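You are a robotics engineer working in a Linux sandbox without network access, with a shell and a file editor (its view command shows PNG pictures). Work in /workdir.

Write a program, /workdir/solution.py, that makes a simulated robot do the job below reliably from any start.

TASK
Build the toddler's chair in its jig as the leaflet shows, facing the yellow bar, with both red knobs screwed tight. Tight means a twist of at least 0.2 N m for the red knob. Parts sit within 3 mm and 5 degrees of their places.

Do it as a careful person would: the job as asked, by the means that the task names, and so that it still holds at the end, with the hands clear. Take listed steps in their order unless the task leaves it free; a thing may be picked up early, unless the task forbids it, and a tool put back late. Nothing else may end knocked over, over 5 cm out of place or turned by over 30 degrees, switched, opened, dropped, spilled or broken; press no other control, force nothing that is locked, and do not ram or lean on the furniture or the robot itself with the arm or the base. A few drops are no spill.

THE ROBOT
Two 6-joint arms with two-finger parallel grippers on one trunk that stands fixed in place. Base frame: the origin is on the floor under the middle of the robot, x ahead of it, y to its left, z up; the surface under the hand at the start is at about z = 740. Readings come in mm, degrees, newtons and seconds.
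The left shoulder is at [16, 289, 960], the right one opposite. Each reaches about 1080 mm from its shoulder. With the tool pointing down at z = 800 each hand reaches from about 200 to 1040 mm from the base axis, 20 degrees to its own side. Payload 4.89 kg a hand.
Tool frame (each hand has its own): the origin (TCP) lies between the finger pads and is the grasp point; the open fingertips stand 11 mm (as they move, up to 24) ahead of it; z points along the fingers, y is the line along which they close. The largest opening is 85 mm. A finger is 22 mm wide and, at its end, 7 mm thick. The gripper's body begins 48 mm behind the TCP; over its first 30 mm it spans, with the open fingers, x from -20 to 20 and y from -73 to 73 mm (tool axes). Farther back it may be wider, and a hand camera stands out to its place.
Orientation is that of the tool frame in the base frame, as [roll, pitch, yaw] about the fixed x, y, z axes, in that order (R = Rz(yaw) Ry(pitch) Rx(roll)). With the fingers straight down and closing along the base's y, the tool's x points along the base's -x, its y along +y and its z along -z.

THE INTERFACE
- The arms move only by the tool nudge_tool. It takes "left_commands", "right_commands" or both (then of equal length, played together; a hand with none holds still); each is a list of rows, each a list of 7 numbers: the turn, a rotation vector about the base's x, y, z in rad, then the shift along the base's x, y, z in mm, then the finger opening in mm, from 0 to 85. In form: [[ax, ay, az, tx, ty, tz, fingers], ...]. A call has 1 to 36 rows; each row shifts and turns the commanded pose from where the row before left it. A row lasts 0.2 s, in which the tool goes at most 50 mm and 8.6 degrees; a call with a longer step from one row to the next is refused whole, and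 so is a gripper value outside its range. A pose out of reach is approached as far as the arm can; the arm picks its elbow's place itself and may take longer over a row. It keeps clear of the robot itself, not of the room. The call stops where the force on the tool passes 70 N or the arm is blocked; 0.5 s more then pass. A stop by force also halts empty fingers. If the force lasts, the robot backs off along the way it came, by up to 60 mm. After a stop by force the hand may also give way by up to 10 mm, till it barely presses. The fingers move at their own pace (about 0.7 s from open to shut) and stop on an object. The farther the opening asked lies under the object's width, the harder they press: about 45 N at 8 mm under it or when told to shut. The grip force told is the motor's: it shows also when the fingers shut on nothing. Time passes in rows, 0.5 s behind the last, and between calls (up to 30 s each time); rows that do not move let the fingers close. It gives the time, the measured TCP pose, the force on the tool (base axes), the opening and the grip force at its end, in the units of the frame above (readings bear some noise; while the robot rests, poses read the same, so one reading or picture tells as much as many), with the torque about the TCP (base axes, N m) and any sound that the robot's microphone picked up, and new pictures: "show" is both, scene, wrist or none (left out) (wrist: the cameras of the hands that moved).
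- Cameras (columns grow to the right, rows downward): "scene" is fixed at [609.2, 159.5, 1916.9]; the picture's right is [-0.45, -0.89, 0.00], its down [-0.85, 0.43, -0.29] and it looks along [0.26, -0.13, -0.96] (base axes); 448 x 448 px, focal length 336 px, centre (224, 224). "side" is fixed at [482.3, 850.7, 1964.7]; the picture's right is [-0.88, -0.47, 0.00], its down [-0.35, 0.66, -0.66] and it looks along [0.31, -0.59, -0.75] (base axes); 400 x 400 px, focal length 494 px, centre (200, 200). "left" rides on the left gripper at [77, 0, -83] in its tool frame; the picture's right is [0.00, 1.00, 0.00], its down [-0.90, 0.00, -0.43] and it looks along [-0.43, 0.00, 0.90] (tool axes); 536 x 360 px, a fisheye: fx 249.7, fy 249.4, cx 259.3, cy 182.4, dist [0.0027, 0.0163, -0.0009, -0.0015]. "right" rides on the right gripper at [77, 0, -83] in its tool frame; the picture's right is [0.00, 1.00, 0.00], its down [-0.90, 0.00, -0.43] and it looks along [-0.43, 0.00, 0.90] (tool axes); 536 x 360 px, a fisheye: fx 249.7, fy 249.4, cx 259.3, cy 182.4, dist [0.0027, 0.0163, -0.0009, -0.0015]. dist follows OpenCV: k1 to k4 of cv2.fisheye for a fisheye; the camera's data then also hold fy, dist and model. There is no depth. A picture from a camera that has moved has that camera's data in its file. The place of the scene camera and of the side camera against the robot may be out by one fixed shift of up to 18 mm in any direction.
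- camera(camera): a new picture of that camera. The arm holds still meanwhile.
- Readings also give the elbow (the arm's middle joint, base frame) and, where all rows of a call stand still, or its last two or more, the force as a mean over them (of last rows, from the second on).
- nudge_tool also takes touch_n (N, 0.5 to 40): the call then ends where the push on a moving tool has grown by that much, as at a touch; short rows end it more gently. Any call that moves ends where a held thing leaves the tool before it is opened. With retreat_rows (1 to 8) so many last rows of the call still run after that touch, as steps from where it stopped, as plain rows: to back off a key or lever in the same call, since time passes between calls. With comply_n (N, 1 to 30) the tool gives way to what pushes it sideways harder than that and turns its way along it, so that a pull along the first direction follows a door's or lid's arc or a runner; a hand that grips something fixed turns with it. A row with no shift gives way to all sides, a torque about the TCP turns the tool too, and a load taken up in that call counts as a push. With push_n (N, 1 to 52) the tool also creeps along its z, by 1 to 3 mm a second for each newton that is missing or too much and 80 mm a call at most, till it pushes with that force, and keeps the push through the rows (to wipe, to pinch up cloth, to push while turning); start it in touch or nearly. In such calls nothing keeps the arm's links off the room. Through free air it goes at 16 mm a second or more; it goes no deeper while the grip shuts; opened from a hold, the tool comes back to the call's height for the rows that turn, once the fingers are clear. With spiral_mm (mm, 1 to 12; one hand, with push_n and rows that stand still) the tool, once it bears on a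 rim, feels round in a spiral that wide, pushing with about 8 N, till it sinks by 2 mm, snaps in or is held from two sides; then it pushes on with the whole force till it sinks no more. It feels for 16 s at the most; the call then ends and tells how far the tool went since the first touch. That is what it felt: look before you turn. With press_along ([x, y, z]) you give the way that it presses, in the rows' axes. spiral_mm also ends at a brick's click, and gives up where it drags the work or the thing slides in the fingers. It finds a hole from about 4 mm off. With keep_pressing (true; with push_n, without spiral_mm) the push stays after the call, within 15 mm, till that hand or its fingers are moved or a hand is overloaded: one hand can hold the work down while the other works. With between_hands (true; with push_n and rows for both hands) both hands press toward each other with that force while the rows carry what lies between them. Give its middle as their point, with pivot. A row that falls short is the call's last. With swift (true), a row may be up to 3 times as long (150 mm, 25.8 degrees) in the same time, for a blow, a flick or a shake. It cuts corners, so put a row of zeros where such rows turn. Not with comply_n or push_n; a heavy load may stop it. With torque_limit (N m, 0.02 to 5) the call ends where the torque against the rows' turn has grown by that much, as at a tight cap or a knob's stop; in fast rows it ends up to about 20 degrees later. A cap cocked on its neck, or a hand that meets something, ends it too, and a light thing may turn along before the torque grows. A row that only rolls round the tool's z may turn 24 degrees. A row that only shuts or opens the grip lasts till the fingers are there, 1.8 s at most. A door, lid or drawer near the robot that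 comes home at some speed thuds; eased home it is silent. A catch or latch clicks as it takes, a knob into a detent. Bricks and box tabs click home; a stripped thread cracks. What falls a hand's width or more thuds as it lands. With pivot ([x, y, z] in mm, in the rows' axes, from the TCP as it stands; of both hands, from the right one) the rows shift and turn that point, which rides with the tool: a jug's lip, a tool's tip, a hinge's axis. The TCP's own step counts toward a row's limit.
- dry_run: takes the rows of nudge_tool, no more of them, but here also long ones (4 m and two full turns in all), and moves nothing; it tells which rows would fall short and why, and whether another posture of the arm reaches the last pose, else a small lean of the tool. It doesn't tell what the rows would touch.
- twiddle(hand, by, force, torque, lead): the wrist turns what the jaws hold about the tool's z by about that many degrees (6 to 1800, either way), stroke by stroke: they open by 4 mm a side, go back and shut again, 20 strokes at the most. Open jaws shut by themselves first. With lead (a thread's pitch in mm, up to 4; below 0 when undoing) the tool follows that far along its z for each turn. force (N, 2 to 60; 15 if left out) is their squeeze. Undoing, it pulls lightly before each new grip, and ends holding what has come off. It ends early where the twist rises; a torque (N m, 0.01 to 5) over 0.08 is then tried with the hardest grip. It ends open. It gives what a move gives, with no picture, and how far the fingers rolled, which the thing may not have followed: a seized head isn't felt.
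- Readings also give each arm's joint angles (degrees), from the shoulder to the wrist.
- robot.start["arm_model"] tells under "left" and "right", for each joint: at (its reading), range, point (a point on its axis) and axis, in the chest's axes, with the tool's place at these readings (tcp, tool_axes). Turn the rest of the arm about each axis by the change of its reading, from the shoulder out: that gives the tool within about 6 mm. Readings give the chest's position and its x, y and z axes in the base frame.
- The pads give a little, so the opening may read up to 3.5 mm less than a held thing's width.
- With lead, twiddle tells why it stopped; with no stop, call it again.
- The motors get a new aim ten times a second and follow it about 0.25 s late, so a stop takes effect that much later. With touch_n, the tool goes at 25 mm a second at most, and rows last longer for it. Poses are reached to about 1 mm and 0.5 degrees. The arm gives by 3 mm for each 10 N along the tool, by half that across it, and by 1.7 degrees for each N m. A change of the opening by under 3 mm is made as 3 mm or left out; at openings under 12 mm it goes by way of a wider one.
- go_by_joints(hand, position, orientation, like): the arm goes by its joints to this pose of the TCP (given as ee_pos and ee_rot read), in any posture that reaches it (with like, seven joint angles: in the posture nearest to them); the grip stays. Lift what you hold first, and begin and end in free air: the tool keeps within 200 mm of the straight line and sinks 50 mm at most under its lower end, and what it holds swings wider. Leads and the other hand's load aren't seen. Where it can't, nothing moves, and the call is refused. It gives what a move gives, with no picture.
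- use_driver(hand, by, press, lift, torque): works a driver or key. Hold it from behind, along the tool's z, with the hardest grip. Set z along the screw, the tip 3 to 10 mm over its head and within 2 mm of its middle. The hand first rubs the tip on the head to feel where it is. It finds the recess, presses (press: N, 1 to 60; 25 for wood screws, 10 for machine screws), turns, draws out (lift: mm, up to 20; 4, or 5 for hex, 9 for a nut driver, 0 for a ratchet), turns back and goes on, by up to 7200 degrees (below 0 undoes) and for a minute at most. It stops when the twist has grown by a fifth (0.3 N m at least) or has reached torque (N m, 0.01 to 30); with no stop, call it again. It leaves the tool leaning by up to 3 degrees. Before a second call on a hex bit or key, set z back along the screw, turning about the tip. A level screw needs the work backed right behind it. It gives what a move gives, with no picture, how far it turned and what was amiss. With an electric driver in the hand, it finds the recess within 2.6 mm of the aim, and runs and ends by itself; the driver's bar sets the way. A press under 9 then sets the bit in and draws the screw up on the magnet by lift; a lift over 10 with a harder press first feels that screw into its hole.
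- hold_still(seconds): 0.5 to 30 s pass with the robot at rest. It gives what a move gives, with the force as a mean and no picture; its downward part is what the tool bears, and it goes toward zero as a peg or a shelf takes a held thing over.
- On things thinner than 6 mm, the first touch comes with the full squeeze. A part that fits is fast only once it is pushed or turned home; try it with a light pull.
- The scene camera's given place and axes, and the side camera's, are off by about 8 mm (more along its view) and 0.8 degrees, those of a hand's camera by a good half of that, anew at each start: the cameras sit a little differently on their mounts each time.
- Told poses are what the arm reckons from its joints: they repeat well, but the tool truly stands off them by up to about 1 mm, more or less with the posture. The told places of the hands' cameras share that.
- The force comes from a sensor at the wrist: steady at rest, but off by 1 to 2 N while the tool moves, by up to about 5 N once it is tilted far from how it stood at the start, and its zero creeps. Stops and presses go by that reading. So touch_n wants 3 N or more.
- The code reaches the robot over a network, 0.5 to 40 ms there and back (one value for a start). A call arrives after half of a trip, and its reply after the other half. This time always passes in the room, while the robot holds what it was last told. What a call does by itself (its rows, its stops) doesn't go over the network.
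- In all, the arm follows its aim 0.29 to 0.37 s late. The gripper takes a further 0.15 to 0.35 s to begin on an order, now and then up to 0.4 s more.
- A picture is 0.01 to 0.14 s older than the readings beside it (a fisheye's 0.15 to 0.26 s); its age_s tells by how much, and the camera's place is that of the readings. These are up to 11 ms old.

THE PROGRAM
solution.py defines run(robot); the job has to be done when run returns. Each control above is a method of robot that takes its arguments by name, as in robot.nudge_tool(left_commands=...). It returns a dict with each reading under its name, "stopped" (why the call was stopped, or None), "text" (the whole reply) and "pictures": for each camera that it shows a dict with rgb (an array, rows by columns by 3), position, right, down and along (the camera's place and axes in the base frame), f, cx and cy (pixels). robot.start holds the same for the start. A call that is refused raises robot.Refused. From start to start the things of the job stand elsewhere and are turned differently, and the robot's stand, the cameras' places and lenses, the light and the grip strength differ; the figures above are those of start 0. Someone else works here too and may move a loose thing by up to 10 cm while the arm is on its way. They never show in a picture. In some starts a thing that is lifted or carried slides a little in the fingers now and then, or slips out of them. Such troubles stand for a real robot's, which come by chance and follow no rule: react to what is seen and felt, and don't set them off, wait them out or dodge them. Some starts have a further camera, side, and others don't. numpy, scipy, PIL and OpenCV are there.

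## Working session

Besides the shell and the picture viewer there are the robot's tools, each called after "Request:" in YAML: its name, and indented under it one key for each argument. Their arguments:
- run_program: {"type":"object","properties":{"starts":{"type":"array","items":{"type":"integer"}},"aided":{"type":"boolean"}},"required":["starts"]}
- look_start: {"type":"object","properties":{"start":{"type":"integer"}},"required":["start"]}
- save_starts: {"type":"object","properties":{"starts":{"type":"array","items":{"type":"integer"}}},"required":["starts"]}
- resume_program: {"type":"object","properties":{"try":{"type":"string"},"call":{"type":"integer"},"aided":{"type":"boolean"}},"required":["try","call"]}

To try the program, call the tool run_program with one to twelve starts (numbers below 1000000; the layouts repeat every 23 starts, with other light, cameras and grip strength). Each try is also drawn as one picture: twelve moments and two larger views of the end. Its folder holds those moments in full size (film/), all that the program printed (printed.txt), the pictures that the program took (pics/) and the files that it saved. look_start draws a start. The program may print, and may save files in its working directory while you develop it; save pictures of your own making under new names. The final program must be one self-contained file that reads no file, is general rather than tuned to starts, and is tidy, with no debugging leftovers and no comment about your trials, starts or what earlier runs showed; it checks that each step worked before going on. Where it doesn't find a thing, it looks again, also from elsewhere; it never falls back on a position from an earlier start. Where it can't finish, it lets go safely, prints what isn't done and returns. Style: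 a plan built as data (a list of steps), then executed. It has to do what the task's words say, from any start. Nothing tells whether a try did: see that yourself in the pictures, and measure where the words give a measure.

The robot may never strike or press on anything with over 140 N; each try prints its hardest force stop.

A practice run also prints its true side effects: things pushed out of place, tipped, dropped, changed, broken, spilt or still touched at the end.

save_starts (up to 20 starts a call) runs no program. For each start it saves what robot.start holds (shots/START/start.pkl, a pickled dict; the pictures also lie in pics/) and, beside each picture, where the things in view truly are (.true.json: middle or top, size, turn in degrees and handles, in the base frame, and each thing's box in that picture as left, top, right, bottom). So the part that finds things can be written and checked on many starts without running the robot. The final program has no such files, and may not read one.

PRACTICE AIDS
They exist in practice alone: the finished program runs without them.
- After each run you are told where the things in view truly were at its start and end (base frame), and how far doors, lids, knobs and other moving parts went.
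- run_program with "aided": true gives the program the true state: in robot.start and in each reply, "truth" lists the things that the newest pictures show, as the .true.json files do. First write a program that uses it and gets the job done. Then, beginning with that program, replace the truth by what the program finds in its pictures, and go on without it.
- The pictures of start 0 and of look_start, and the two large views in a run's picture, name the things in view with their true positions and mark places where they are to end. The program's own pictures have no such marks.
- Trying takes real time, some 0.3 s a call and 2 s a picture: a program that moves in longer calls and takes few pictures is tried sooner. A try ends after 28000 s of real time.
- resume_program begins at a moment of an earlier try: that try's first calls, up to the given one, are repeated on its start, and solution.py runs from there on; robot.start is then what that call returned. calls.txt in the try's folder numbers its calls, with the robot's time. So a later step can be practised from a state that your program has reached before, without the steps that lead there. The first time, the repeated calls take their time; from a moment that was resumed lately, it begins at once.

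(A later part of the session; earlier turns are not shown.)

```bash
cd /workdir && ls && wc -l src/*.py && cat src/e_search.py
```

```text
base.py
build.py
dev.py
dimfit.py
dr.sh
ed.py
geo1.py
geo2.py
hooks.py
inject.py
ins.py
lg.sh
lib.py
lint.py
m0.pkl
mont.py
old_c_vision.py
pics
probe.py
probe2.py
probe3.py
py
runs
scn.py
shots
solution.py
src
src_020
src_021
src_023
start0
t
tr.py
trk.py
v
   288 src/a_geom.py
   105 src/b_parts.py
   362 src/c_vision.py
    63 src/d_arm.py
   130 src/e_search.py
   124 src/f_grasp.py
   305 src/g_plan.py
    92 src/h_cell.py
   587 src/i_job.py
    45 src/j_run.py
  2101 total


# ---------------------------------------------------------------------------
# Search: where does a thing lie?
# ---------------------------------------------------------------------------

CELL, VOXEL, FARTHEST = 3.0, 7.0, 1170.0
LEVEL = np.stack(np.meshgrid(np.arange(480, 1230, CELL), np.arange(-780, 780, CELL), [0.0]), -1)[:, :, 0]
SPACE = np.moveaxis(np.mgrid[500:1200:VOXEL, -700:700:VOXEL, TABLE_Z + 1:TABLE_Z + 300:VOXEL], 0, -1)
QUARTER_TURNS = np.array([frame(axes=axes) for axes in Rotation.create_group("O").as_matrix()])
ON_LEVEL, ANYHOW = spreads(20, 20, yaw=8), spreads(10, 10, 10, 10, 10, 10)


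def table_colour(views):
    """The colour of the least reddish large area on the table's level."""
    spots = LEVEL[60:-60:4, 50:-40:4] + TABLE_Z * UP
    colours = np.vstack([sample(v.colour, v.project(spots))[v.covers(v.project(spots))] for v in views])
    return np.median(colours[colours[:, 0] < np.percentile(colours[:, 0], 5) + 0.5], 0)


def table_top(views):
    """The table, as far as its colour reaches to the front and to the sides."""
    pixels = [view.project(LEVEL + TABLE_Z * UP) for view in views]
    ayes = sum(view.looks_like(p, TABLE) * view.covers(p) for view, p in zip(views, pixels))
    votes = sum(1.0 * view.covers(p) for view, p in zip(views, pixels))
    area = cv2.morphologyEx(np.uint8(ayes > 0.55 * votes + 0.2), cv2.MORPH_OPEN, np.ones((7, 7)))
    labels, stats = cv2.connectedComponentsWithStats(area)[1:3]
    x, y, _ = LEVEL[np.isin(labels, 1 + np.flatnonzero(stats[1:, cv2.CC_STAT_AREA] > 2500))].T
    front, sides = np.percentile(x, 0.5) - 2, np.percentile(y, (0.3, 99.7))
    top = box((front, front + 700), sides, (TABLE_Z - 40, TABLE_Z), TABLE, False)
    return Thing("table", np.eye(4), Shape([top]))


def resting(kind, tip, floor):
    """The pose of a thing that rests on a floor, tipped by a rotation, with its middle over the origin."""
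    shape = SHAPES[kind]
    middle = apply(tip, shape.body.middle)
    return shift(-middle[0], -middle[1], floor - apply(tip, shape.skin)[:, 2].min()) @ tip


def placings(kind, rest, evidence, count):
    """The likeliest poses of a resting thing, from how its cross-section matches the evidence on a level."""
    shape = SHAPES[kind]
    heights = apply(rest, shape.skin)[:, 2]
    z = heights.min() + (np.ptp(heights) / 2 if np.ptp(heights) < 50 else 2)
    ayes, votes = evidence.at(LEVEL + z * UP)
    looks, seen = ayes / (votes + 0.1), votes / (votes + 0.1)
    steps = math.ceil((shape.body.radius + 28) / CELL)
    reach = CELL * np.arange(-steps, steps + 1)
    spots = np.stack(np.meshgrid(reach, reach, [z]), -1).reshape(-1, 3)
    yaws = np.arange(0, 360 / SYMMETRY.get(kind, 1) if lean(rest) < 1 else 360, 30 if kind == "knob" else 4)
    scores = []
    for yaw in yaws:
        gaps = Solids([(Thing(kind, rest), turn("z", yaw) @ rest)]).distances(spots).min(0).reshape(len(reach), -1)
        inside, ring = gaps < 1, np.abs(gaps - 10 - 0.6 * (z - heights.min())) < 6
        scores.append(cv2.filter2D(looks - 0.3 * seen, -1, inside / inside.sum(), borderType=cv2.BORDER_CONSTANT)
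                      - cv2.filter2D(looks, -1, 0.7 * ring / ring.sum(), borderType=cv2.BORDER_CONSTANT))
    scores, poses = np.array(scores), []
    while len(poses) < count and scores.max() > 0.08:
        k, row, column = np.unravel_index(scores.argmax(), scores.shape)
        poses.append(frame(LEVEL[row, column]) @ turn("z", yaws[k]) @ rest)
        alike = np.minimum(np.abs(yaws - yaws[k]), yaws[-1] - np.abs(yaws - yaws[k])) < 30
        scores[alike, max(row - 12, 0):row + 13, max(column - 12, 0):column + 13] = 0
    return poses


def tumbled(kind, evidence, count=2):
    """The likeliest poses of a thing that may lie anyhow, bred to fill the room that the evidence leaves for it."""
    shape, rng, found = SHAPES[kind], np.random.default_rng(0), []
    ayes, votes = evidence.at(SPACE.reshape(len(SPACE), -1, 3))
    field = ((ayes - 0.6 * votes) / (votes + 0.7)).reshape(SPACE.shape[:3])
    middle = frame(shape.body.middle)
    core = shape.core[:120] - shape.body.middle

    def scores(poses):
        return map_coordinates(field, ((placed(poses, core) - SPACE[0, 0, 0]) / VOXEL).T, order=1, cval=-0.5).mean(0)

    while count and (field > 0.15).any():
        poses = twist(np.c_[rng.choice(SPACE[field > 0.15], 8000), rng.normal(0, 2, (8000, 3))])
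        for scale in np.geomspace(1, 0.04, 16):
            poses = poses[np.argsort(-scores(poses))[:150]]
            steps = rng.normal(0, scale * rng.random((1500, 6)) * spreads(40, 40, 40, 40, 40, 40))
            poses = np.vstack([poses, np.repeat(poses, 10, 0) @ twist(steps)])
        turned = poses[0] @ QUARTER_TURNS
        best = scores(turned).max()
        found += list(turned[scores(turned) > min(0.5 * best, best - 0.1)] @ inverse(middle))
        near = np.linalg.norm(SPACE - poses[0, :3, 3], axis=3) < shape.body.radius
        field[near], count = np.minimum(field[near], 0), count - 1
    return distinct(kind, found)


def distinct(kind, poses):
    kept = []
    for pose in poses:
        if all(max(misplacement(kind, pose, known)) > 20 for known in kept):
            kept.append(pose)
    return kept


def lookalikes(part, things):
    """The poses in which a part would look much the same from afar, and how far each may be off."""
    middle, size = frame(part.shape.body.middle), np.ptp(part.shape.skin, axis=0)
    if part.kind != "knob":
        turns = QUARTER_TURNS[np.abs(np.abs(QUARTER_TURNS[:, :3, :3]) @ size - size).max(1) < 25]
        return distinct(part.kind, [part.pose, *(part.pose @ middle @ turns @ inverse(middle))]), ANYHOW
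    x, y, z = (part.pose @ middle)[:3, 3] + 8 * UP
    floor = max(TABLE_Z, z - Solids([(thing, thing.pose) for thing in things]).cast(np.array([x, y, z]), -UP[None])[0][0])
    poses = [shift(x, y) @ turn("z", yaw) @ resting("knob", tip, floor) for tip in TIPS["knob"] for yaw in range(0, 360, 30)]
    return distinct("knob", [*poses[::12], *poses]), spreads(10, 10, 1.5, yaw=15)


def find(kind, poses, spread, views, things, evidence, also_free=None):
    """The thing that the views bear out best after fitting it from each of the poses, or None; and how well they do.

    The poses in also_free (owner: spreads) are fitted along with it.
    """
    also_free = also_free or {}
    before = {owner: owner.pose for owner in also_free}
    best = (0.0, None, before)
    for pose in poses:
        thing = Thing(kind, pose)
        edges = fit(views, [thing], {thing: spread, **also_free}, things + [thing], (16, 10, 6, 4, 2.5))
        (share, count), merit = support(edges, thing), merit_of(edges, thing, evidence)
        if merit > best[0] and share > 0.4 and count > 15 and (kind not in KIT or pivot_of(thing)[0, 3] < FARTHEST):
            best = (merit, thing, {owner: owner.pose for owner in also_free})
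        for owner in also_free:
            owner.pose = before[owner]
    for owner in also_free:
        owner.pose = best[2][owner]
    return best[1], best[0]
```

```bash
cd /workdir && cat t/e3.py && cat t/p5.py && cat t/q2.py && cat lib.py
```

```text
from lib import *
for run in ('020_start1','020_start10','021_start4','021_start9','023_start101','023_start106','023_start110'):
    fs=sorted(glob.glob(f'runs/{run}/look*.pkl')); job,_=loadjob(fs[10]); j2,views=loadsurvey(run,int(fs[9][-8:-4]))
    for v in views: v.camera=job.cell.cameras[v.hand]
    tb=first(job.things,'table'); f0=tb.shape.skin[:,0].min()
    xs=np.arange(540,610,1.); ys=np.arange(-400,500,10.); L=np.stack(np.meshgrid(xs,ys,[740.]),-1)[:,:,0]; out=[]
    for v in views:
        p=v.project(L); ok=v.covers(p).all(1); d=np.linalg.norm(L[:,35]-v.eye()[:3,3],axis=1); ok&=d<480
        t=sample(v.likeness[...,TABLE].copy(),p); ok&=(t[:,-15:].min(1)>0.8)&(t[:,:10].max(1)<0.3)
        if ok.sum()>5: out.append(round(float(np.median(610-t[ok].sum(1)))))
    print(run,round(f0),out)
from lib import *
import sys
def ts(P):
    z=P[:3,2]; return 'az%d t%d'%(math.degrees(math.atan2(z[1],z[0])),math.degrees(math.acos(min(1,-z[2]))))
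def ps(P): return '(%d,%d,%d)'%(*P[:2,3],heading(P))
class Dry(Job):
    def __init__(s,things): s.things,s.built,s.tight,s.out=things,{},set(),[]
    def take(s,t):
        if t.source: s.out.append('HANDOVER')
        s.last=t
    def set_down(s,p,spot,h=0): s.out.append('[%s%s>%s%s%s]'%(p.kind,ps(p.pose),s.last.hand[0],{'rough':'~','skewed':'/'}.get(s.last.grasps.style,''),ps(spot))); p.pose=spot
    def put_away(s,p): s.out.append('PUTAWAY'); raise Mishap('x')
if __name__=='__main__':
  for s in map(int,sys.argv[1:]):
    j=Dry(true_scene(s)); t=time.time(); j.lay_out()
    try:
      for place in PLACES:
        b=j.transfer_to(place); j.take(b); k=place.kind
        j.out.append(b.hand[0] if k not in BARS+('seat',) else '%s:%s%.1f(%d)'%(k[:2],b.hand[0],b.score,b.hold[0,3]))
        b.part.pose=j.home(place); j.built[place]=b.part
    except Mishap as m: j.out.append('FAIL %s'%m)
    print(s,' '.join(j.out),'%.0fs'%(time.time()-t),flush=True)
from lib import *
for s in (14,1,20):
    T=true_scene(s); jig=first(T,'jig'); tb=first(T,'table'); print(s,jig.pose[:2,3],tb.shape.skin.min(0))
    built=[Thing(p.kind,jig.pose@p.home) for p in PLACES[:7]]
    goal=moved(jig.pose@PLACES[7].home,10*UP); g=grasps_of('seat')[0]
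    for h in HANDS:
        P=goal@g.poses[:6,0]; A=Postures(h,P)
        print(h,'spare',A.spare.round(),'arm',A.clearances(Solids([(tb,tb.pose)]),30).round(1),'grip',Solids([(t,t.pose) for t in built+[jig]]).clearances(gripper_shape(40).body,P,30).round(1),A.links[3][0][::2].round().tolist())
import glob,pickle,time
for _f in sorted(glob.glob('/workdir/src/[a-y]_*.py')): exec(compile(open(_f).read(),_f,'exec'))
from PIL import Image, ImageDraw
from dev import tile
import scn
def true_scene(s,tr=None): return scn.true_scene(globals(),s,tr)
def mkview(pic,cam,state,cams,offsets=None):
    tools={h:frame(state[h+'_ee_pos'],Rotation.from_euler('xyz',state[h+'_ee_rot'],degrees=True).as_matrix()) for h in HANDS}
    robot=[Thing('robot',np.eye(4),gripper_shape(round(max(0,state[h+'_finger_gap']))),h) for h in HANDS]+[Thing('robot',np.eye(4),Postures(h,tools[h]).shape()) for h in HANDS]
    return View(pic,cam,cams[cam],tools,offsets or {h:Offset() for h in HANDS},robot)
def loadview(path,cams):
    r=pickle.load(open(path,'rb')); cam=list(r['pictures'])[0]
    return mkview(r['pictures'][cam],cam,r['state'],cams)
def survey(s,run='017'):
    cams={h:Camera() for h in HANDS}
    views=[mkview(*list(r['pictures'].items())[0][::-1],r['state'],cams) for r in pickle.load(open(f'runs/{run}_start{s}/survey.pkl','rb'))]
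    return cams,views
def T(kind,x,y,z,yaw=0): return Thing(kind,shift(x,y,z)@turn('z',yaw))
def pstr(P): return '%s rpy%s'%(P[:3,3].round(2),Rotation.from_matrix(P[:3,:3]).as_euler('xyz',degrees=True).round(2))
def overlay(view,edges,sc=2,crop=None,label=''):
    im=Image.fromarray(np.asarray(view.picture['rgb'])); im=im.resize((int(im.width*sc),int(im.height*sc)),Image.BICUBIC); d=ImageDraw.Draw(im)
    for e in edges:
        if e.view is not view or not len(e.local): continue
        px=(view.project(e.points())+0.5)*sc; m=e.misses()
        for p,mi,w in zip(px,m,e.weight):
            c=(0,0,255) if w<0.05 else (0,255,0) if abs(mi)<0.6 else (255,140,0) if abs(mi)<1.3 else (255,0,0)
            d.rectangle([p[0]-1,p[1]-1,p[0],p[1]],fill=c)
    if crop: im=im.crop([c*sc for c in crop])
    im=im.rotate(180)
    ImageDraw.Draw(im).text((4,4),label,fill=(255,0,255))
    return im
np.set_printoptions(suppress=True,linewidth=170,precision=2)
class _Rob:
    class Refused(Exception): pass
def loadjob(path):
    st=pickle.load(open(path,'rb')); r=_Rob(); r.start=st['reply']; job=Job(r)
    job.things=[Thing(k,p,None if sol is None else Shape([Solid(a,b,c,False,False) for a,b,c in sol]),h) for k,p,h,sol in st['things']]
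    job.built={PLACES[i]:job.things[j] for i,j in st['built'].items()}
    for h,(p,c) in st['cams'].items(): job.cell.cameras[h].pose=p; job.cell.cameras[h].table_colour=c
    r.camera=lambda camera:{'pictures':st['pictures']}
    views=job.cell.look(*st['pictures'])
    return job,views
def loadsurvey(run,last):
    """job and the (up to) ten survey views that end with look number last"""
    fs=sorted(f for f in glob.glob(f'runs/{run}/look*.pkl') if int(f[-8:-4])<=last)[-10:]
    job,_=loadjob(fs[-1]); views=[]
    for f in fs:
        st=pickle.load(open(f,'rb')); job.cell.reply=st['reply']; job.cell.robot.camera=lambda camera:{'pictures':st['pictures']}
        views+=job.cell.look(*st['pictures'])
    return job,views
def crop_about(view,thing,r=90):
    c=view.project(apply(view.pose_of(thing),thing.shape.body.middle)); c=np.clip(c,(r,r),(536-r,360-r)); return [int(c[0]-r),int(c[1]-r),int(c[0]+r),int(c[1]+r)]
def show(views,thing,things,cols=5):
    E=edges_of(views,[thing],things if thing in things else things+[thing])
    for e in E: e.match(2.5)
    tile([overlay(v,E,1.7,crop_about(v,thing)) for v in views],cols)
```

```bash
cd /workdir && cat src/i_job.py | head -320
```

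```text
# ---------------------------------------------------------------------------
# The job: what is known of the table, and the actions that the plan is made of
# ---------------------------------------------------------------------------

# Poses of the left tool as (position, azimuth, tilt); those of the right tool mirror them.
PARK = ((560, 480, 1120), 0, 10)
OVERLOOKS = (((700, 400, 1120), 0, 5), ((900, 380, 1070), -65, 25), ((870, 150, 1080), -40, 10),
             ((700, 40, 1060), -15, 25), ((780, 20, 1070), 35, 20))
# Tool poses whose camera looks past the fingers at the origin: by direction, then by distance.
LOOKOUTS = np.array([[tool_pose((0, 0, 0), azimuth, tilt, roll) @ shift(0.3 * away - 77, 0, 83 - 0.95 * away)
                      for away in (190, 250, 320)]
                     for azimuth in range(0, 360, 20)
                     for tilt, roll in ((5, 0), (25, 0), (45, 0), (60, 0), (60, 180), (85, 180), (75, 90), (75, -90))])

TOOL_SPREADS = spreads(0.8, 0.8, 0.8, 0.12, 0.12, 0.12)
HOLD_SPREADS = spreads(3, 1, 3, 0.7, 3, 0.7)
SLIDES = grid(spreads(15, 0, 15, pitch=18), spreads(2.5, 1, 2.5, 1, 2, 1))
NUDGES = grid(spreads(14, 14, yaw=8), spreads(2, 2, 1, 1, 1, 2))
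SPIRAL = np.array([(r * math.cos(0.55 * k), r * math.sin(0.55 * k), 0)
                   for k, r in enumerate([*np.linspace(0, 1, 33), 0.7, 0.3, 0])])
CONFIRMED = 0.5
THREAD_LEAD, THREAD_LENGTH, TIGHT = 1.0, 6.0, 0.28


def mirrored(hand, position, azimuth, tilt):
    side = 1 if hand == "left" else -1
    return tool_pose(np.multiply(position, (1, side, 1)), side * azimuth, tilt)


class Place:
    """Where a part belongs in the jig's frame.

    It meets the others at entry above that, and is stirred that far along its x and y if it sticks. It is let go
    at drop, or up to slack higher if it goes no further while it is held.
    """

    def __init__(self, kind, home, entry, drop=0.0, slack=3.0, stir=(2, 2)):
        self.kind, self.home, self.entry, self.drop, self.slack, self.stir = kind, home, entry, drop, slack, stir
        self.rise = entry - drop + HOVER


class Job:
    def __init__(self, robot):
        self.cell, self.built, self.tight, self.surveys, self.transfer = Cell(robot), {}, set(), 0, None
        self.things = [Thing("unseen", np.eye(4), Shape([box((540, 1300), 1800, (700, 1000))]))]

    # What is known

    def home(self, place):
        return first(self.things, "jig").pose @ place.home

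    def goal(self, place):
        return moved(self.home(place), place.drop * UP)

    def loose(self, *kinds):
        return [thing for thing in without(self.things, *self.built.values()) if thing.kind in kinds and not thing.hand]

    def next_place(self, kind):
        return next(place for place in PLACES if place.kind == kind and place not in self.built)

    def undone(self):
        return ([f"fitting a {place.kind}" for place in without(PLACES, *self.built)]
                + ["tightening a knob" for place in without(PLACES, *self.tight) if place.kind == "knob"])

    def is_exposed(self, place):
        """Whether the built part at a place could come off: it is not screwed on, and no later part lies over it."""
        part, later = self.built[place], PLACES[PLACES.index(place) + 1:]
        above = Solids([(thing, thing.pose) for spot, thing in self.built.items() if spot in later])
        lifted = np.array([moved(part.pose, height * UP) for height in (5, 40, 80)])
        return (part.pose - self.home(place))[2, 3] > -0.5 and above.clearances(part.shape.body, lifted, 1).min() > 0

    def load(self, hand):
        return next((thing for thing in self.things if thing.hand == hand), None)

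    def room(self, hand, *also):
        """The room of a hand, with the other arm where it is and at further poses of its tool."""
        return Room(hand, self.things, [self.cell.tool(other(hand)), *also], self.cell.gap(other(hand)))

    def later(self, place):
        """The things as they will stand when it is the turn of a place."""
        earlier = [p for p in PLACES[:PLACES.index(place)] if p not in self.built]
        used = self.loose(*{p.kind for p in earlier} - {place.kind})
        return without(self.things, *used) + [Thing(p.kind, self.home(p)) for p in earlier]

    # Moving about

    def travel(self, hand, goal, opening=None):
        """Go to the goal by a free route, and arrive with that opening."""
        load = self.load(hand)
        if opening is not None:
            self.cell.grip(hand, min(opening, self.cell.openings[hand]))
        path = self.room(hand).route(self.cell.tool(hand), goal, self.cell.gap(hand), load)
        if path is None:
            raise Mishap("there is no free way")
        for pose in path[1:]:
            gap = self.cell.gap(hand)
            self.cell.glide(hand, pose, 0.6 if load else 1.0)
            if load and self.cell.gap(hand) < gap - 6:
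                raise Mishap(f"the {load.kind} slipped out")
        if opening is not None:
            self.cell.grip(hand, opening)

    def advance(self, hand, goal, way):
        """Feel along the way to the goal with open fingers."""
        if self.cell.feel(hand, goal, 7, step=4) > 2:
            self.cell.glide(hand, moved(self.cell.tool(hand), 40 * way))
            raise Mishap("the fingers met something on their way")

    def lookouts(self, point, room):
        """Free poses of the tool from which its camera looks at a point, the nearest in each direction."""
        poses = moved(LOOKOUTS, point)
        clear = (room.clearances(poses.reshape(-1, 4, 4), 85, spare=10) >= MARGIN).reshape(poses.shape[:2])
        return poses[clear.any(1), clear.argmax(1)[clear.any(1)]]

    def park(self, hand):
        if gap_between(self.cell.tool(hand), mirrored(hand, *PARK))[0] > 10:
            self.travel(hand, mirrored(hand, *PARK), 85)

    # Finding things

    def overview(self):
        """Views of the table from above, from somewhat other places each time."""
        views, rng = [], np.random.default_rng(self.surveys)
        for hand in HANDS:
            self.park(other(hand))
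            for overlook in OVERLOOKS:
                pose = moved(mirrored(hand, *overlook), min(self.surveys, 1) * rng.uniform((-50, -50, -20), (20, 50, 30)))
                poses = np.array([moved(pose, (-back, 0, back / 2)) for back in (0, 60, 120, 180)])
                for pose in poses[self.room(hand).clearances(poses, 85) >= MARGIN][:1]:
                    self.travel(hand, pose, 85)
                    views += self.cell.look(hand)
            self.park(hand)
        self.surveys += 1
        return views

    def find_fixtures(self, views):
        """Find the table and the large things on it, and with them how the cameras sit."""
        for hand, camera in self.cell.cameras.items():
            camera.table_colour = table_colour([view for view in views if view.hand == hand])
        things, mounts = [table_top(views)], {camera: spreads(4, 4, 4, 0.5, 0.5, 0.5) for camera in self.cell.cameras.values()}
        for kind, floor in (("seat", TABLE_Z + 22), ("jig", TABLE_Z), ("leaflet", TABLE_Z - 1.5), ("rack", TABLE_Z)):
            evidence = Evidence(views, things, materials_of(kind))
            poses = placings(kind, resting(kind, np.eye(4), floor), evidence, 6)
            thing, _ = find(kind, poses, ON_LEVEL, views, things, evidence, {} if kind == "leaflet" else mounts)
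            if thing:
                things.append(thing)
            elif kind != "leaflet":
                raise Mishap(f"the {kind} was not found")
        things += [Thing(kind, first(things, "rack").pose @ socket) for kind, socket in RACK_SOCKETS]
        marks = [thing for thing in things if thing.kind not in ("table", "leaflet")]
        free = {**mounts, **{thing: spreads(5, 5, yaw=3) for thing in marks},
                **{view.offsets[view.hand]: 0.6 * TOOL_SPREADS for view in views}}
        fit(views, marks, free, things, (6, 4, 2.5))
        self.things = things + [Thing("stand", moved(first(things, "seat").pose, -22 * UP))]

    def confirm(self, views, thing, spread, least):
        """Fit a thing to the views; False where they show less than that share of its edges."""
        free = {thing: spread, **({views[0].offsets[views[0].hand]: TOOL_SPREADS} if len(views) == 1 else {})}
        share, count = support(fit(views, [thing], free, self.things), thing)
        return share > least or count < 15

    def search(self, kind, views, known):
        """Look for a part that lies as it came; in doubt or after a mishap also at known poses and any other way."""
        evidence = Evidence(views, self.things, materials_of(kind))
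        usual = resting(kind, np.eye(4), TABLE_Z + (22 if kind in ("seat", "knob") else 0))
        part, merit = find(kind, placings(kind, usual, evidence, 4), ON_LEVEL, views, self.things, evidence)
        if merit < 0.62 or self.surveys > 1:
            tops = [seat.pose[2, 3] + 16 for seat in self.things if seat.kind == "seat"]
            levels = [(floor, evidence) for floor in (TABLE_Z, TABLE_Z + 24, *tops)]
            levels += [(floor, Shading(views, self.things, materials_of(kind), 2)) for floor in tops]
            poses = [pose for tip in TIPS[kind] for floor, signs in levels
                     for pose in placings(kind, resting(kind, tip, floor), signs, 2)]
            another, its_merit = find(kind, known + poses + tumbled(kind, evidence), ANYHOW, views, self.things, evidence)
            if its_merit > merit + 0.03:
                part, merit = another, its_merit
                part.pose[2, 3] += max(0, TABLE_Z - apply(part.pose, part.shape.skin)[:, 2].min())
        return part if merit > 0.45 else None

    def close_views(self, part):
        """Up to three views of a part from close by, from directions that differ as much as they can."""
        middle, core, views = pivot_of(part)[:3, 3], apply(part.pose, part.shape.core[:40]), []
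        hand, poses = max(((hand, self.lookouts(middle, self.room(hand))) for hand in HANDS), key=lambda pair: len(pair[1]))
        eyes = (poses @ self.cell.last_views[hand].mount)[:, :3, 3]
        screen = Solids([(thing, thing.pose) for thing in without(self.things, part)])
        seen = [np.mean(screen.cast(eye, unit(core - eye))[0] > np.linalg.norm(core - eye, axis=1)) for eye in eyes]
        worth, ways, apart = seen / np.linalg.norm(eyes - middle, axis=1), unit(eyes - middle), np.ones(len(eyes))
        while len(views) < 3 and (worth * apart).any():
            k = (worth * apart).argmax()
            worth[k] = 0
            if self.room(hand).route(self.cell.tool(hand), poses[k], 85, persist=False):
                self.travel(hand, poses[k], 85)
                views += self.cell.look(hand)
                apart = np.minimum(apart, np.linalg.norm(ways - ways[k], axis=1))
        self.park(hand)
        return views

    def inspect(self, part):
        """Tell from close by which way round a part lies; forget it if it is not there."""
        views, others = self.close_views(part), without(self.things, part)
        if views:
            evidence = Evidence(views, others, materials_of(part.kind), 2)
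            found, merit = find(part.kind, *lookalikes(part, others), views, others, evidence)
            if merit < 0.35:
                return self.things.remove(part)
            part.pose = found.pose
        if part.kind in ("spindle", "seat") and part.pose[:3, 2] @ (-0.3, 0, 1) < 0:
            part.pose = part.pose @ about(part.shape.body.middle, turn("x", 180))
        if SYMMETRY[part.kind] > 4:
            part.pose = part.pose @ turn("z", -math.degrees(math.atan2(part.pose[2, 0], part.pose[2, 1])))

    def missing(self):
        return [kind for kind, count in KIT.items() for _ in range(count - sum(t.kind == kind for t in self.things))]

    def is_gone(self, views, part):
        """Whether neither the edges nor the colour of a built part show where it was."""
        return (not self.confirm(views, part, spreads(), 0.3)
                and Evidence(views, without(self.things, part), materials_of(part.kind)).gain(part)[0] < 0)

    def count_in(self, part):
        """Count a loose part as built if it sits at a free place of its kind."""
        for place in without(PLACES, *self.built):
            if part.kind == place.kind and self.is_at(part.pose, self.home(place), part.kind):
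                part.pose, self.built[place] = self.home(place), part

    def survey(self):
        """Bring what is known up to date with new views, and with further ones if a part is missing."""
        for _ in range(2):
            views = self.overview()
            if not self.loose("jig"):
                self.find_fixtures(views)
            for leaflet in self.loose("leaflet"):
                self.confirm(views, leaflet, spreads(20, 20, yaw=5), 0)
            doubted = [part for part in self.loose(*KIT) if not self.confirm(views, part, spreads(3, 3, yaw=2), 0.72)]
            doubted += [self.built.pop(place) for place, part in list(self.built.items())
                        if self.is_exposed(place) and self.is_gone(views, part)]
            self.things = without(self.things, *doubted)
            trusted = list(self.things)
            for kind in self.missing():
                known = [part.pose for part in doubted if part.kind == kind] + [self.home(self.next_place(kind))]
                self.things += filter(None, [self.search(kind, views, known)])
            for part in self.loose(*KIT):
                self.count_in(part)
            for part in without(self.loose(*KIT), *trusted):
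                if lean(part.pose) > 0.1 or part.kind not in PEGS and self.surveys > 1:
                    self.inspect(part)
                    self.count_in(part)
            if not self.missing():
                return

    def check(self):
        self.survey()
        if self.undone():
            raise Mishap("the chair has come apart")

    def sight(self, hand, part, tolerance):
        """Fix where a part lies from close by; it has to be within tolerance of where it was thought to be."""
        before, views = part.pose, self.cell.look(hand)
        if support(edges_of(views, [part], self.things), part)[1] >= 15:
            share = relocate(views, part, self.things, spreads(2, 2, yaw=2), NUDGES)
            if share < 0.35 or misplacement(part.kind, part.pose, before)[0] > tolerance:
                raise Mishap(f"the {part.kind} is not where it was")

    # Taking and leaving

    def approach(self, transfer):
        """Go up to a part that lies, looking at it twice on the way; returns the pose at which the fingers grip."""
        hand, part, way, self.transfer = transfer.hand, transfer.part, transfer.way, transfer
        self.park(other(hand))
        stops = np.array([moved(part.pose @ transfer.entry, (STANDOFF + extra) * way) for extra in range(0, 81, 20)])
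        clear = np.logical_and.accumulate(self.room(hand).clearances(stops[1:], transfer.grasps.opening, spare=5) > 8)
        self.travel(hand, stops[clear.sum()], transfer.grasps.opening)
        self.sight(hand, part, 8)
        self.advance(hand, moved(part.pose @ transfer.entry, STANDOFF * way), way)
        self.sight(hand, part, 8)
        return part.pose @ transfer.entry

    def meet(self, transfer):
        """Have the other hand hold the part out, and go up to it; returns the pose at which the fingers grip."""
        hand, part = transfer.hand, transfer.part
        self.take(transfer.source)
        self.travel(part.hand, transfer.pose @ inverse(part.pose))
        self.travel(hand, moved(transfer.pose @ transfer.entry, STANDOFF * transfer.way), transfer.grasps.opening)
        pose, view = self.gauge(part, []), self.cell.last_views[hand]
        return view.tools[hand] @ inverse(view.tool(hand)) @ pose @ transfer.entry

    def take(self, transfer):
        cell, hand, part, grasps = self.cell, transfer.hand, transfer.part, transfer.grasps
        entry = self.meet(transfer) if transfer.source else self.approach(transfer)
        cell.glide(hand, moved(entry, 40 * transfer.way))
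        self.advance(hand, entry, transfer.way)
        if grasps.style == "scoop":
            cell.glide(hand, entry @ inverse(transfer.entry) @ transfer.shut, 0.2)
        if grasps.style == "rough":
            cell.play(hand, [moved(cell.aims[hand], -3.5 * UP)] * 2)
        cell.grip(hand, 0)
        if not grasps.width - 4 < cell.gap(hand) < grasps.width + (10 if grasps.style in ("rough", "skewed") else 2.5):
            cell.grip(hand, grasps.opening)
            cell.glide(hand, moved(entry, STANDOFF * transfer.way))
            raise Mishap(f"the fingers missed the {part.kind}")
        part.hand, part.pose, self.transfer = hand, inverse(transfer.hold), transfer
        if transfer.source:
            cell.grip(other(hand), transfer.source.grasps.opening)
            cell.glide(other(hand), cell.aims[other(hand)] @ shift(z=-STANDOFF), 0.5)
            return self.park(other(hand))
        lifts = np.array([moved(cell.aims[hand], height * UP) for height in (3, 10, 20, 35, 50)])
        cell.glide(hand, lifts[(self.room(hand).clearances(lifts, grasps.width, part) + np.arange(5) / 9).argmax()], 0.4)

    def release(self, part):
        """Open the fingers and draw them back."""
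        hand, tool, grasps = part.hand, self.cell.tool(part.hand), self.transfer.grasps
        room, rested = Room(hand, without(self.things, part)), Thing(part.kind, tool @ part.pose)
        ease, way = room.access(tool[None], grasps, rested)
        self.cell.grip(hand, grasps.opening)
        part.hand, part.pose = None, rested.pose
        self.cell.glide(hand, moved(self.cell.aims[hand], STANDOFF * (way[0] if np.isfinite(ease[0]) else -tool[:3, 2])), 0.5)

    def set_down(self, part, spot, height=0):
        """Lower a part onto a spot, or to that height over it where the fingers would touch first, and let go."""
```

```bash
cd /workdir && sed -n 321,600p src/i_job.py; cat src/j_run.py
```

```text
        hand, target = part.hand, moved(spot @ inverse(part.pose), height * UP)
        self.travel(hand, moved(target, 2 * HOVER * UP))
        self.cell.feel(hand, moved(target, -6 * UP), 3.5, step=1.5)
        self.release(part)
        part.pose = spot
        self.sight(hand, part, 100)

    def put_back(self, seat):
        """Slide the seat off the lower finger onto its stand, whichever edge it is held by."""
        hand, transfer, scoops = seat.hand, self.transfer, grasps_of("seat")[0]
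        rest, at_front = moved(first(self.things, "stand").pose, 22 * UP), transfer.row % (len(scoops.costs) // 4)
        hold, lifted, entry = (rest @ poses[at_front, 0] for poses in (scoops.poses, scoops.shuts, scoops.entries))
        raised = lifted @ inverse(seat.pose @ transfer.hold)
        self.travel(hand, moved(raised, 40 * UP))
        self.cell.feel(hand, raised, 5, step=2)
        self.cell.grip(hand, scoops.opening)
        seat.hand, seat.pose = None, hold @ inverse(transfer.hold)
        self.cell.glide(hand, entry, 0.2)
        self.cell.glide(hand, entry @ shift(z=-STANDOFF), 0.5)

    def put_away(self, part):
        """Get a held part out of the hand: the seat onto its stand, any other onto the table."""
        if part.kind == "seat":
            return self.put_back(part)
        hand, turns = part.hand, spins(part.kind)
        room, tips = Room(hand, without(self.things, part)), tips_for(Thing(part.kind, self.cell.tool(hand) @ part.pose))
        for height, tip in itertools.product((0, 7, 14, 21, 35), tips):
            for spot in itertools.islice(staging_spots(part.kind, tip, self.things), 30):
                raised = Thing(part.kind, moved(spot, height * UP))
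                ease = room.access(raised.pose @ turns @ inverse(part.pose), self.transfer.grasps, raised, 2 * HOVER)[0]
                if np.isfinite(ease).any():
                    return self.set_down(part, spot @ turns[ease.argmax()], height)
        raise Mishap(f"there is no place to put the {part.kind} down")

    def clear_hands(self):
        self.cell.wait()
        for hand in sorted(HANDS, key=lambda hand: self.load(hand) is not None):
            part = self.load(hand)
            if part and self.cell.gap(hand) < 4:
                self.things.remove(part)
            elif part:
                self.put_away(part)
            elif self.cell.openings[hand] < self.cell.gap(hand) - 3:
                self.cell.grip(hand, min(85.0, self.cell.gap(hand) + 12))
            self.park(hand)

    def blame(self):
        """Make the last grasp less likely to be chosen again."""
        if self.transfer:
            self.transfer.grasps.costs[self.transfer.row] += 0.4

    def stage(self, part, place, later):
        """Move a part to where it can go on to its place among the later things; False if there is no way to."""
        transfer = staging(part, self.things, later, self.goal(place), place.rise)
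        if transfer:
            self.take(transfer)
            self.set_down(part, transfer.goal)
        return transfer is not None

    def lay_out(self):
        """Fetch those bars nearer that could not be taken to their places when their turn comes."""
        for part in self.loose(*BARS):
            place = self.next_place(part.kind)
            if not Transfers(part, self.later(place)).to_place(self.goal(place), place.rise):
                self.stage(part, place, self.later(place))

    def transfer_to(self, place):
        """A transfer of some part to the place, after moving it, or what is in its way, if need be."""
        goal, parts = self.goal(place), self.loose(place.kind)
        for _ in range(4):
            options = [Transfers(part, self.things) for part in parts]
            transfer = best_of(option.to_place(goal, place.rise) for option in options)
            if transfer is None and any(self.stage(part, place, self.things) for part in parts):
                continue
            transfer = transfer or best_of(option.by_both_hands(goal, place.rise) for option in options)
            if transfer:
                return transfer
            if not any(self.free_up(option) for option in options):
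                break
        raise Mishap(f"no {place.kind} can be had")

    def free_up(self, transfers):
        """Put a part down elsewhere if it can be taken at all, else move what is in its way; False if neither works."""
        if transfers.easiest():
            self.take(transfers.easiest())
            self.put_away(transfers.part)
            return True
        for blocker in blockers(transfers.part, self.things, self.loose(*without(KIT, "seat"))):
            place = self.next_place(blocker.kind)
            if self.stage(blocker, place, self.later(place)):
                return True
        return False

    # Fitting parts

    def marks(self, place):
        """The jig and the built parts that are next to a place."""
        body, home = SHAPES[place.kind].body, self.home(place)[None]
        return [thing for thing in [first(self.things, "jig"), *self.built.values()]
                if Solids([(thing, thing.pose)]).clearances(body, home, 45)[0] < 45]

    def watch(self, part, place):
        """Bring the other hand's camera to a new place where it tells the most about the hovering part."""
        hand, watcher, marks = part.hand, other(part.hand), self.marks(place)
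        room = self.room(watcher, moved(self.cell.tool(hand), -place.rise * UP))
        poses = self.lookouts(self.home(place)[:3, 3] + place.entry * UP, room)
        poses = poses[travel_costs(poses, self.cell.tool(watcher)[None])[:, 0] > 150]
        offsets = {h: Offset() for h in HANDS}
        free = {part: HOLD_SPREADS, **{offset: 2 * TOOL_SPREADS for offset in offsets.values()}}

        def edges_from(camera_hand, pose):
            tools = {hand: self.cell.tool(hand), watcher: pose}
            view = self.cell.last_views[camera_hand].imagined(tools, offsets, self.cell.arms(tools))
            return edges_of([view], marks + [part], self.things)

        own, poses = edges_from(hand, self.cell.tool(watcher)), poses[::1 + len(poses) // 70]
        for k in np.argsort([doubt(own + edges_from(watcher, pose), part, free) for pose in poses])[:12]:
            if room.route(self.cell.tool(watcher), poses[k], 85, persist=False):
                return self.travel(watcher, poses[k], 85)
        raise Mishap("there is no place to watch from")

    def gauge(self, part, marks):
        """Find how a held part sits in the fingers; returns its pose against the marks."""
        views, before = self.cell.look(*HANDS), part.pose
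        free = {offset: TOOL_SPREADS for offset in views[0].offsets.values()}
        free.update({camera: 0.5 * TOOL_SPREADS for camera in self.cell.cameras.values()})
        fit(views, marks, free, self.things, (5, 3))
        spread, slides = HOLD_SPREADS, SLIDES
        if part.kind == "knob":
            spread, slides = spread * (1, 1, 1, 0, 0, 0), slides[slides[:, 4] == 0]
        if relocate(views, part, self.things, spread, slides) < 0.35:
            part.pose = before
            raise Mishap(f"the {part.kind} is not seen in the fingers")
        fit(views, marks + [part], {**free, part: spread}, self.things, (3, 2))
        return views[0].pose_of(part)

    def align(self, part, place, goal, height):
        """Bring the part straight over its goal, to that height; returns the pose of the tool that puts it there."""
        for _ in range(4):
            pose = self.gauge(part, self.marks(place))
            if SYMMETRY[part.kind] > 4:
                goal = goal @ turn("z", heading(inverse(goal) @ pose))
            target, above = goal @ inverse(pose) @ self.cell.tool(part.hand), (pose - goal)[2, 3]
            distance, angle = misplacement(part.kind, pose, moved(goal, above * UP))
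            self.cell.glide(part.hand, moved(target, height * UP), 0.4)
            if distance < 2 and angle < 1.5 and abs(above - height) < 5:
                return target
        raise Mishap(f"the {part.kind} does not stay over its place")

    def height_over(self, hand, target):
        return (self.cell.tool(hand) - target)[2, 3]

    def insert(self, part, place, target):
        """Lower the part, stirring it where it has to find its way in; True if it is so far in that it can be let go."""
        hand, entry = part.hand, place.rise - HOVER
        if self.height_over(hand, target) > entry + 7:
            self.cell.glide(hand, moved(target, (entry + 5) * UP))
        for force in (5, 7, 10):
            self.cell.feel(hand, moved(target, (0 if place.drop else -1.5) * UP), force, 2.0 if entry > 50 else 1.0)
            height = self.height_over(hand, target)
            if height < 3:
                break
            stir = SPIRAL * (*place.stir, 0) @ self.home(place)[:3, :3].T
            self.cell.play(hand, [moved(target, (height - 1.5) * UP + aside) for aside in stir])
            if force > 5 and self.height_over(hand, target) > height - 0.8:
                break
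        pose, goal = self.gauge(part, self.marks(place)), self.goal(place)
        height = (pose - goal)[2, 3]
        return height < place.slack and max(misplacement(part.kind, moved(pose, -height * UP), goal)) < 4.5

    def put_in(self, part, place, goal):
        """Get the hovering part into its place: where it sticks, first set it straight there, then begin anew."""
        for _ in range(2):
            self.watch(part, place)
            target = self.align(part, place, goal, place.rise)
            for _ in range(2):
                if self.insert(part, place, target):
                    return
                target = self.align(part, place, goal, self.height_over(part.hand, target) + 2)
            self.cell.glide(part.hand, moved(target, place.rise * UP), 0.3)
        raise Mishap(f"the {part.kind} does not go in")

    @staticmethod
    def is_at(pose, goal, kind):
        distance, angle = misplacement(kind, pose, goal)
        return abs(pose[2, 3] - goal[2, 3]) < 3 and distance < 5 and angle < 2.5 + 2 * (kind in ("knob", "post"))

    def build(self, place):
        if place in self.built:
            return
        transfer = self.transfer_to(place)
        hand, part, goal = transfer.hand, transfer.part, transfer.goal
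        self.take(transfer)
        self.travel(hand, moved(goal @ inverse(part.pose), place.rise * UP))
        self.put_in(part, place, goal)
        self.release(part)
        home = part.pose = moved(goal, -place.drop * UP)
        views, marks = self.cell.look(*HANDS), self.marks(place)
        free = {offset: TOOL_SPREADS for offset in views[0].offsets.values()}
        fit(views, marks, free, self.things, (4, 2.5))
        share, _ = support(fit(views, marks + [part], {**free, part: spreads(0.7, 0.7, 4, 1, 1, 1)}, self.things), part)
        if share < CONFIRMED or not self.is_at(part.pose, home, part.kind):
            raise Mishap(f"the {part.kind} is not home")
        part.pose, self.built[place] = home, part

    # Screwing

    def stroke(self, knob, seated):
        """A hand, its tool poses in the knob's frame along a long clockwise stroke, and its ways in at these."""
        grasps, best = grasps_of("knob")[0], (0.0,)
        for hand in HANDS:
            room = Room(hand, without(self.things, knob))
            ease, ways = room.access(moved(knob.pose, (seated - knob.pose)[:3, 3]) @ grasps.poses,
                                     grasps, Thing("knob", seated), THREAD_LENGTH)
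            for row, start, count in itertools.product(range(len(ease)), range(24), range(4, 10)):
                run = (start - np.arange(count)) % 24
                score = count + 2 * ease[row, run].min() - 2 * grasps.costs[row]
                if score > best[0]:
                    best = (score, hand, grasps.poses[row, run], ways[row, run])
        if len(best) == 1:
            raise Mishap("the knob is out of reach")
        return best[1:]

    def tighten(self, place):
        """Turn a knob stroke by stroke, in small steps near the end of its thread, till it is tight."""
        if place in self.tight:
            return
        knob, cell, opening = self.built[place], self.cell, grasps_of("knob")[0].opening
        seated = moved(self.home(place), -THREAD_LENGTH * UP)
        hand, stations, ways = self.stroke(knob, seated)
        self.park(other(hand))
        self.travel(hand, moved(knob.pose @ stations[-1], STANDOFF * ways[-1]), opening)
        view, = cell.look(hand)
        fit([view], self.marks(place), {view.offsets[hand]: TOOL_SPREADS}, self.things, (5, 3))
        knob.pose = moved(knob.pose, (apply(view.tools[hand] @ inverse(view.tool(hand)), self.home(place)[:3, 3])
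                                      - knob.pose[:3, 3]) * (1, 1, 0))
        cell.glide(hand, moved(knob.pose @ stations[-1], 40 * ways[-1]))
        self.advance(hand, knob.pose @ stations[-1], ways[-1])

        def swing(poses, lead=0.0):
            """Go through the poses, sinking with the thread; returns the twist on the tool at the last."""
            path = []
            for pose in poses:
                knob.pose[2, 3] = max(knob.pose[2, 3] - lead * 15 / 360, seated[2, 3])
                path += list(between(path[-1] if path else cell.aims[hand], knob.pose @ pose, (0.5, 1)))
            cell.play(hand, path + path[-1:])
            return cell.torque_about(hand, knob.pose[:3, 3])

        idle = [swing([station]) for station in stations[::-1]][::-1]
        for _ in range(4000 // (15 * (len(stations) - 1))):
            cell.grip(hand, 10)
            if cell.gap(hand) < 23:
                cell.grip(hand, opening)
                raise Mishap("the fingers missed the knob")
            pace = len(stations) - 1 if (knob.pose - seated)[2, 3] > 1.3 else 1
            for k in range(pace, len(stations), pace):
                held = swing(stations[k + 1 - pace:k + 1], THREAD_LEAD)
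                if held - idle[k] > TIGHT:
                    break
            cell.grip(hand, opening)
            cell.settle(hand)
            idle[k] = cell.torque_about(hand, knob.pose[:3, 3])
            if pace == 1 and held - idle[k] > TIGHT:
                self.tight.add(place)
                return cell.glide(hand, moved(cell.tool(hand), STANDOFF * ways[k]), 0.5)
            swing(stations[k - 1::-1])
        raise Mishap("the knob does not get tight")


# ---------------------------------------------------------------------------
# The plan
# ---------------------------------------------------------------------------

PLACES = [
    *[Place("leg", shift(x, y, 6), entry=20, slack=8) for x, y in LEG_SPOTS],
    *[Place("side", shift(0, y, 56), entry=100, slack=40) for y in (85, -85)],
    Place("cross", shift(0, 0, 56) @ turn("z", 90), entry=16, stir=(4, 0.6)),
    Place("seat", shift(SEAT_X, 0, 140), entry=16, drop=10),
    *[Place("spindle", shift(BACK_X, y, 141), entry=15, slack=6) for y in SPINDLE_Y],
    *[Place("post", shift(BACK_X, y, 141), entry=15, slack=6) for y in POST_Y],
    Place("rail", shift(BACK_X, 0, 306) @ turn("z", 90), entry=46, slack=20),
    *[Place("knob", shift(BACK_X, y, 340 + THREAD_LENGTH), entry=6) for y in POST_Y],
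]

Step = collections.namedtuple("Step", "name action arguments", defaults=[()])
PLAN = [
    Step("clear the hands", Job.clear_hands),
    Step("look over the table", Job.survey),
    Step("lay out the bars", Job.lay_out),
    *[Step(f"fit a {place.kind}", Job.build, (place,)) for place in PLACES],
    *[Step("tighten a knob", Job.tighten, (place,)) for place in PLACES if place.kind == "knob"],
    Step("check the chair", Job.check),
]
ATTEMPTS = 6


def run(robot):
    """Work through the plan; after a mishap go through it anew, passing over what is done."""
    job, mishaps = Job(robot), collections.Counter()
    while max(mishaps.values(), default=0) < ATTEMPTS:
        try:
            for step in PLAN:
                step.action(job, *step.arguments)
            print("The chair is built.")
            return
        except Mishap as mishap:
            print(f"{step.name}: {mishap}")
            mishaps[step] += 1
            job.blame()
    with contextlib.suppress(Mishap):
        job.clear_hands()
    print("Not done:", ", ".join(job.undone()) or "checking the chair")
```

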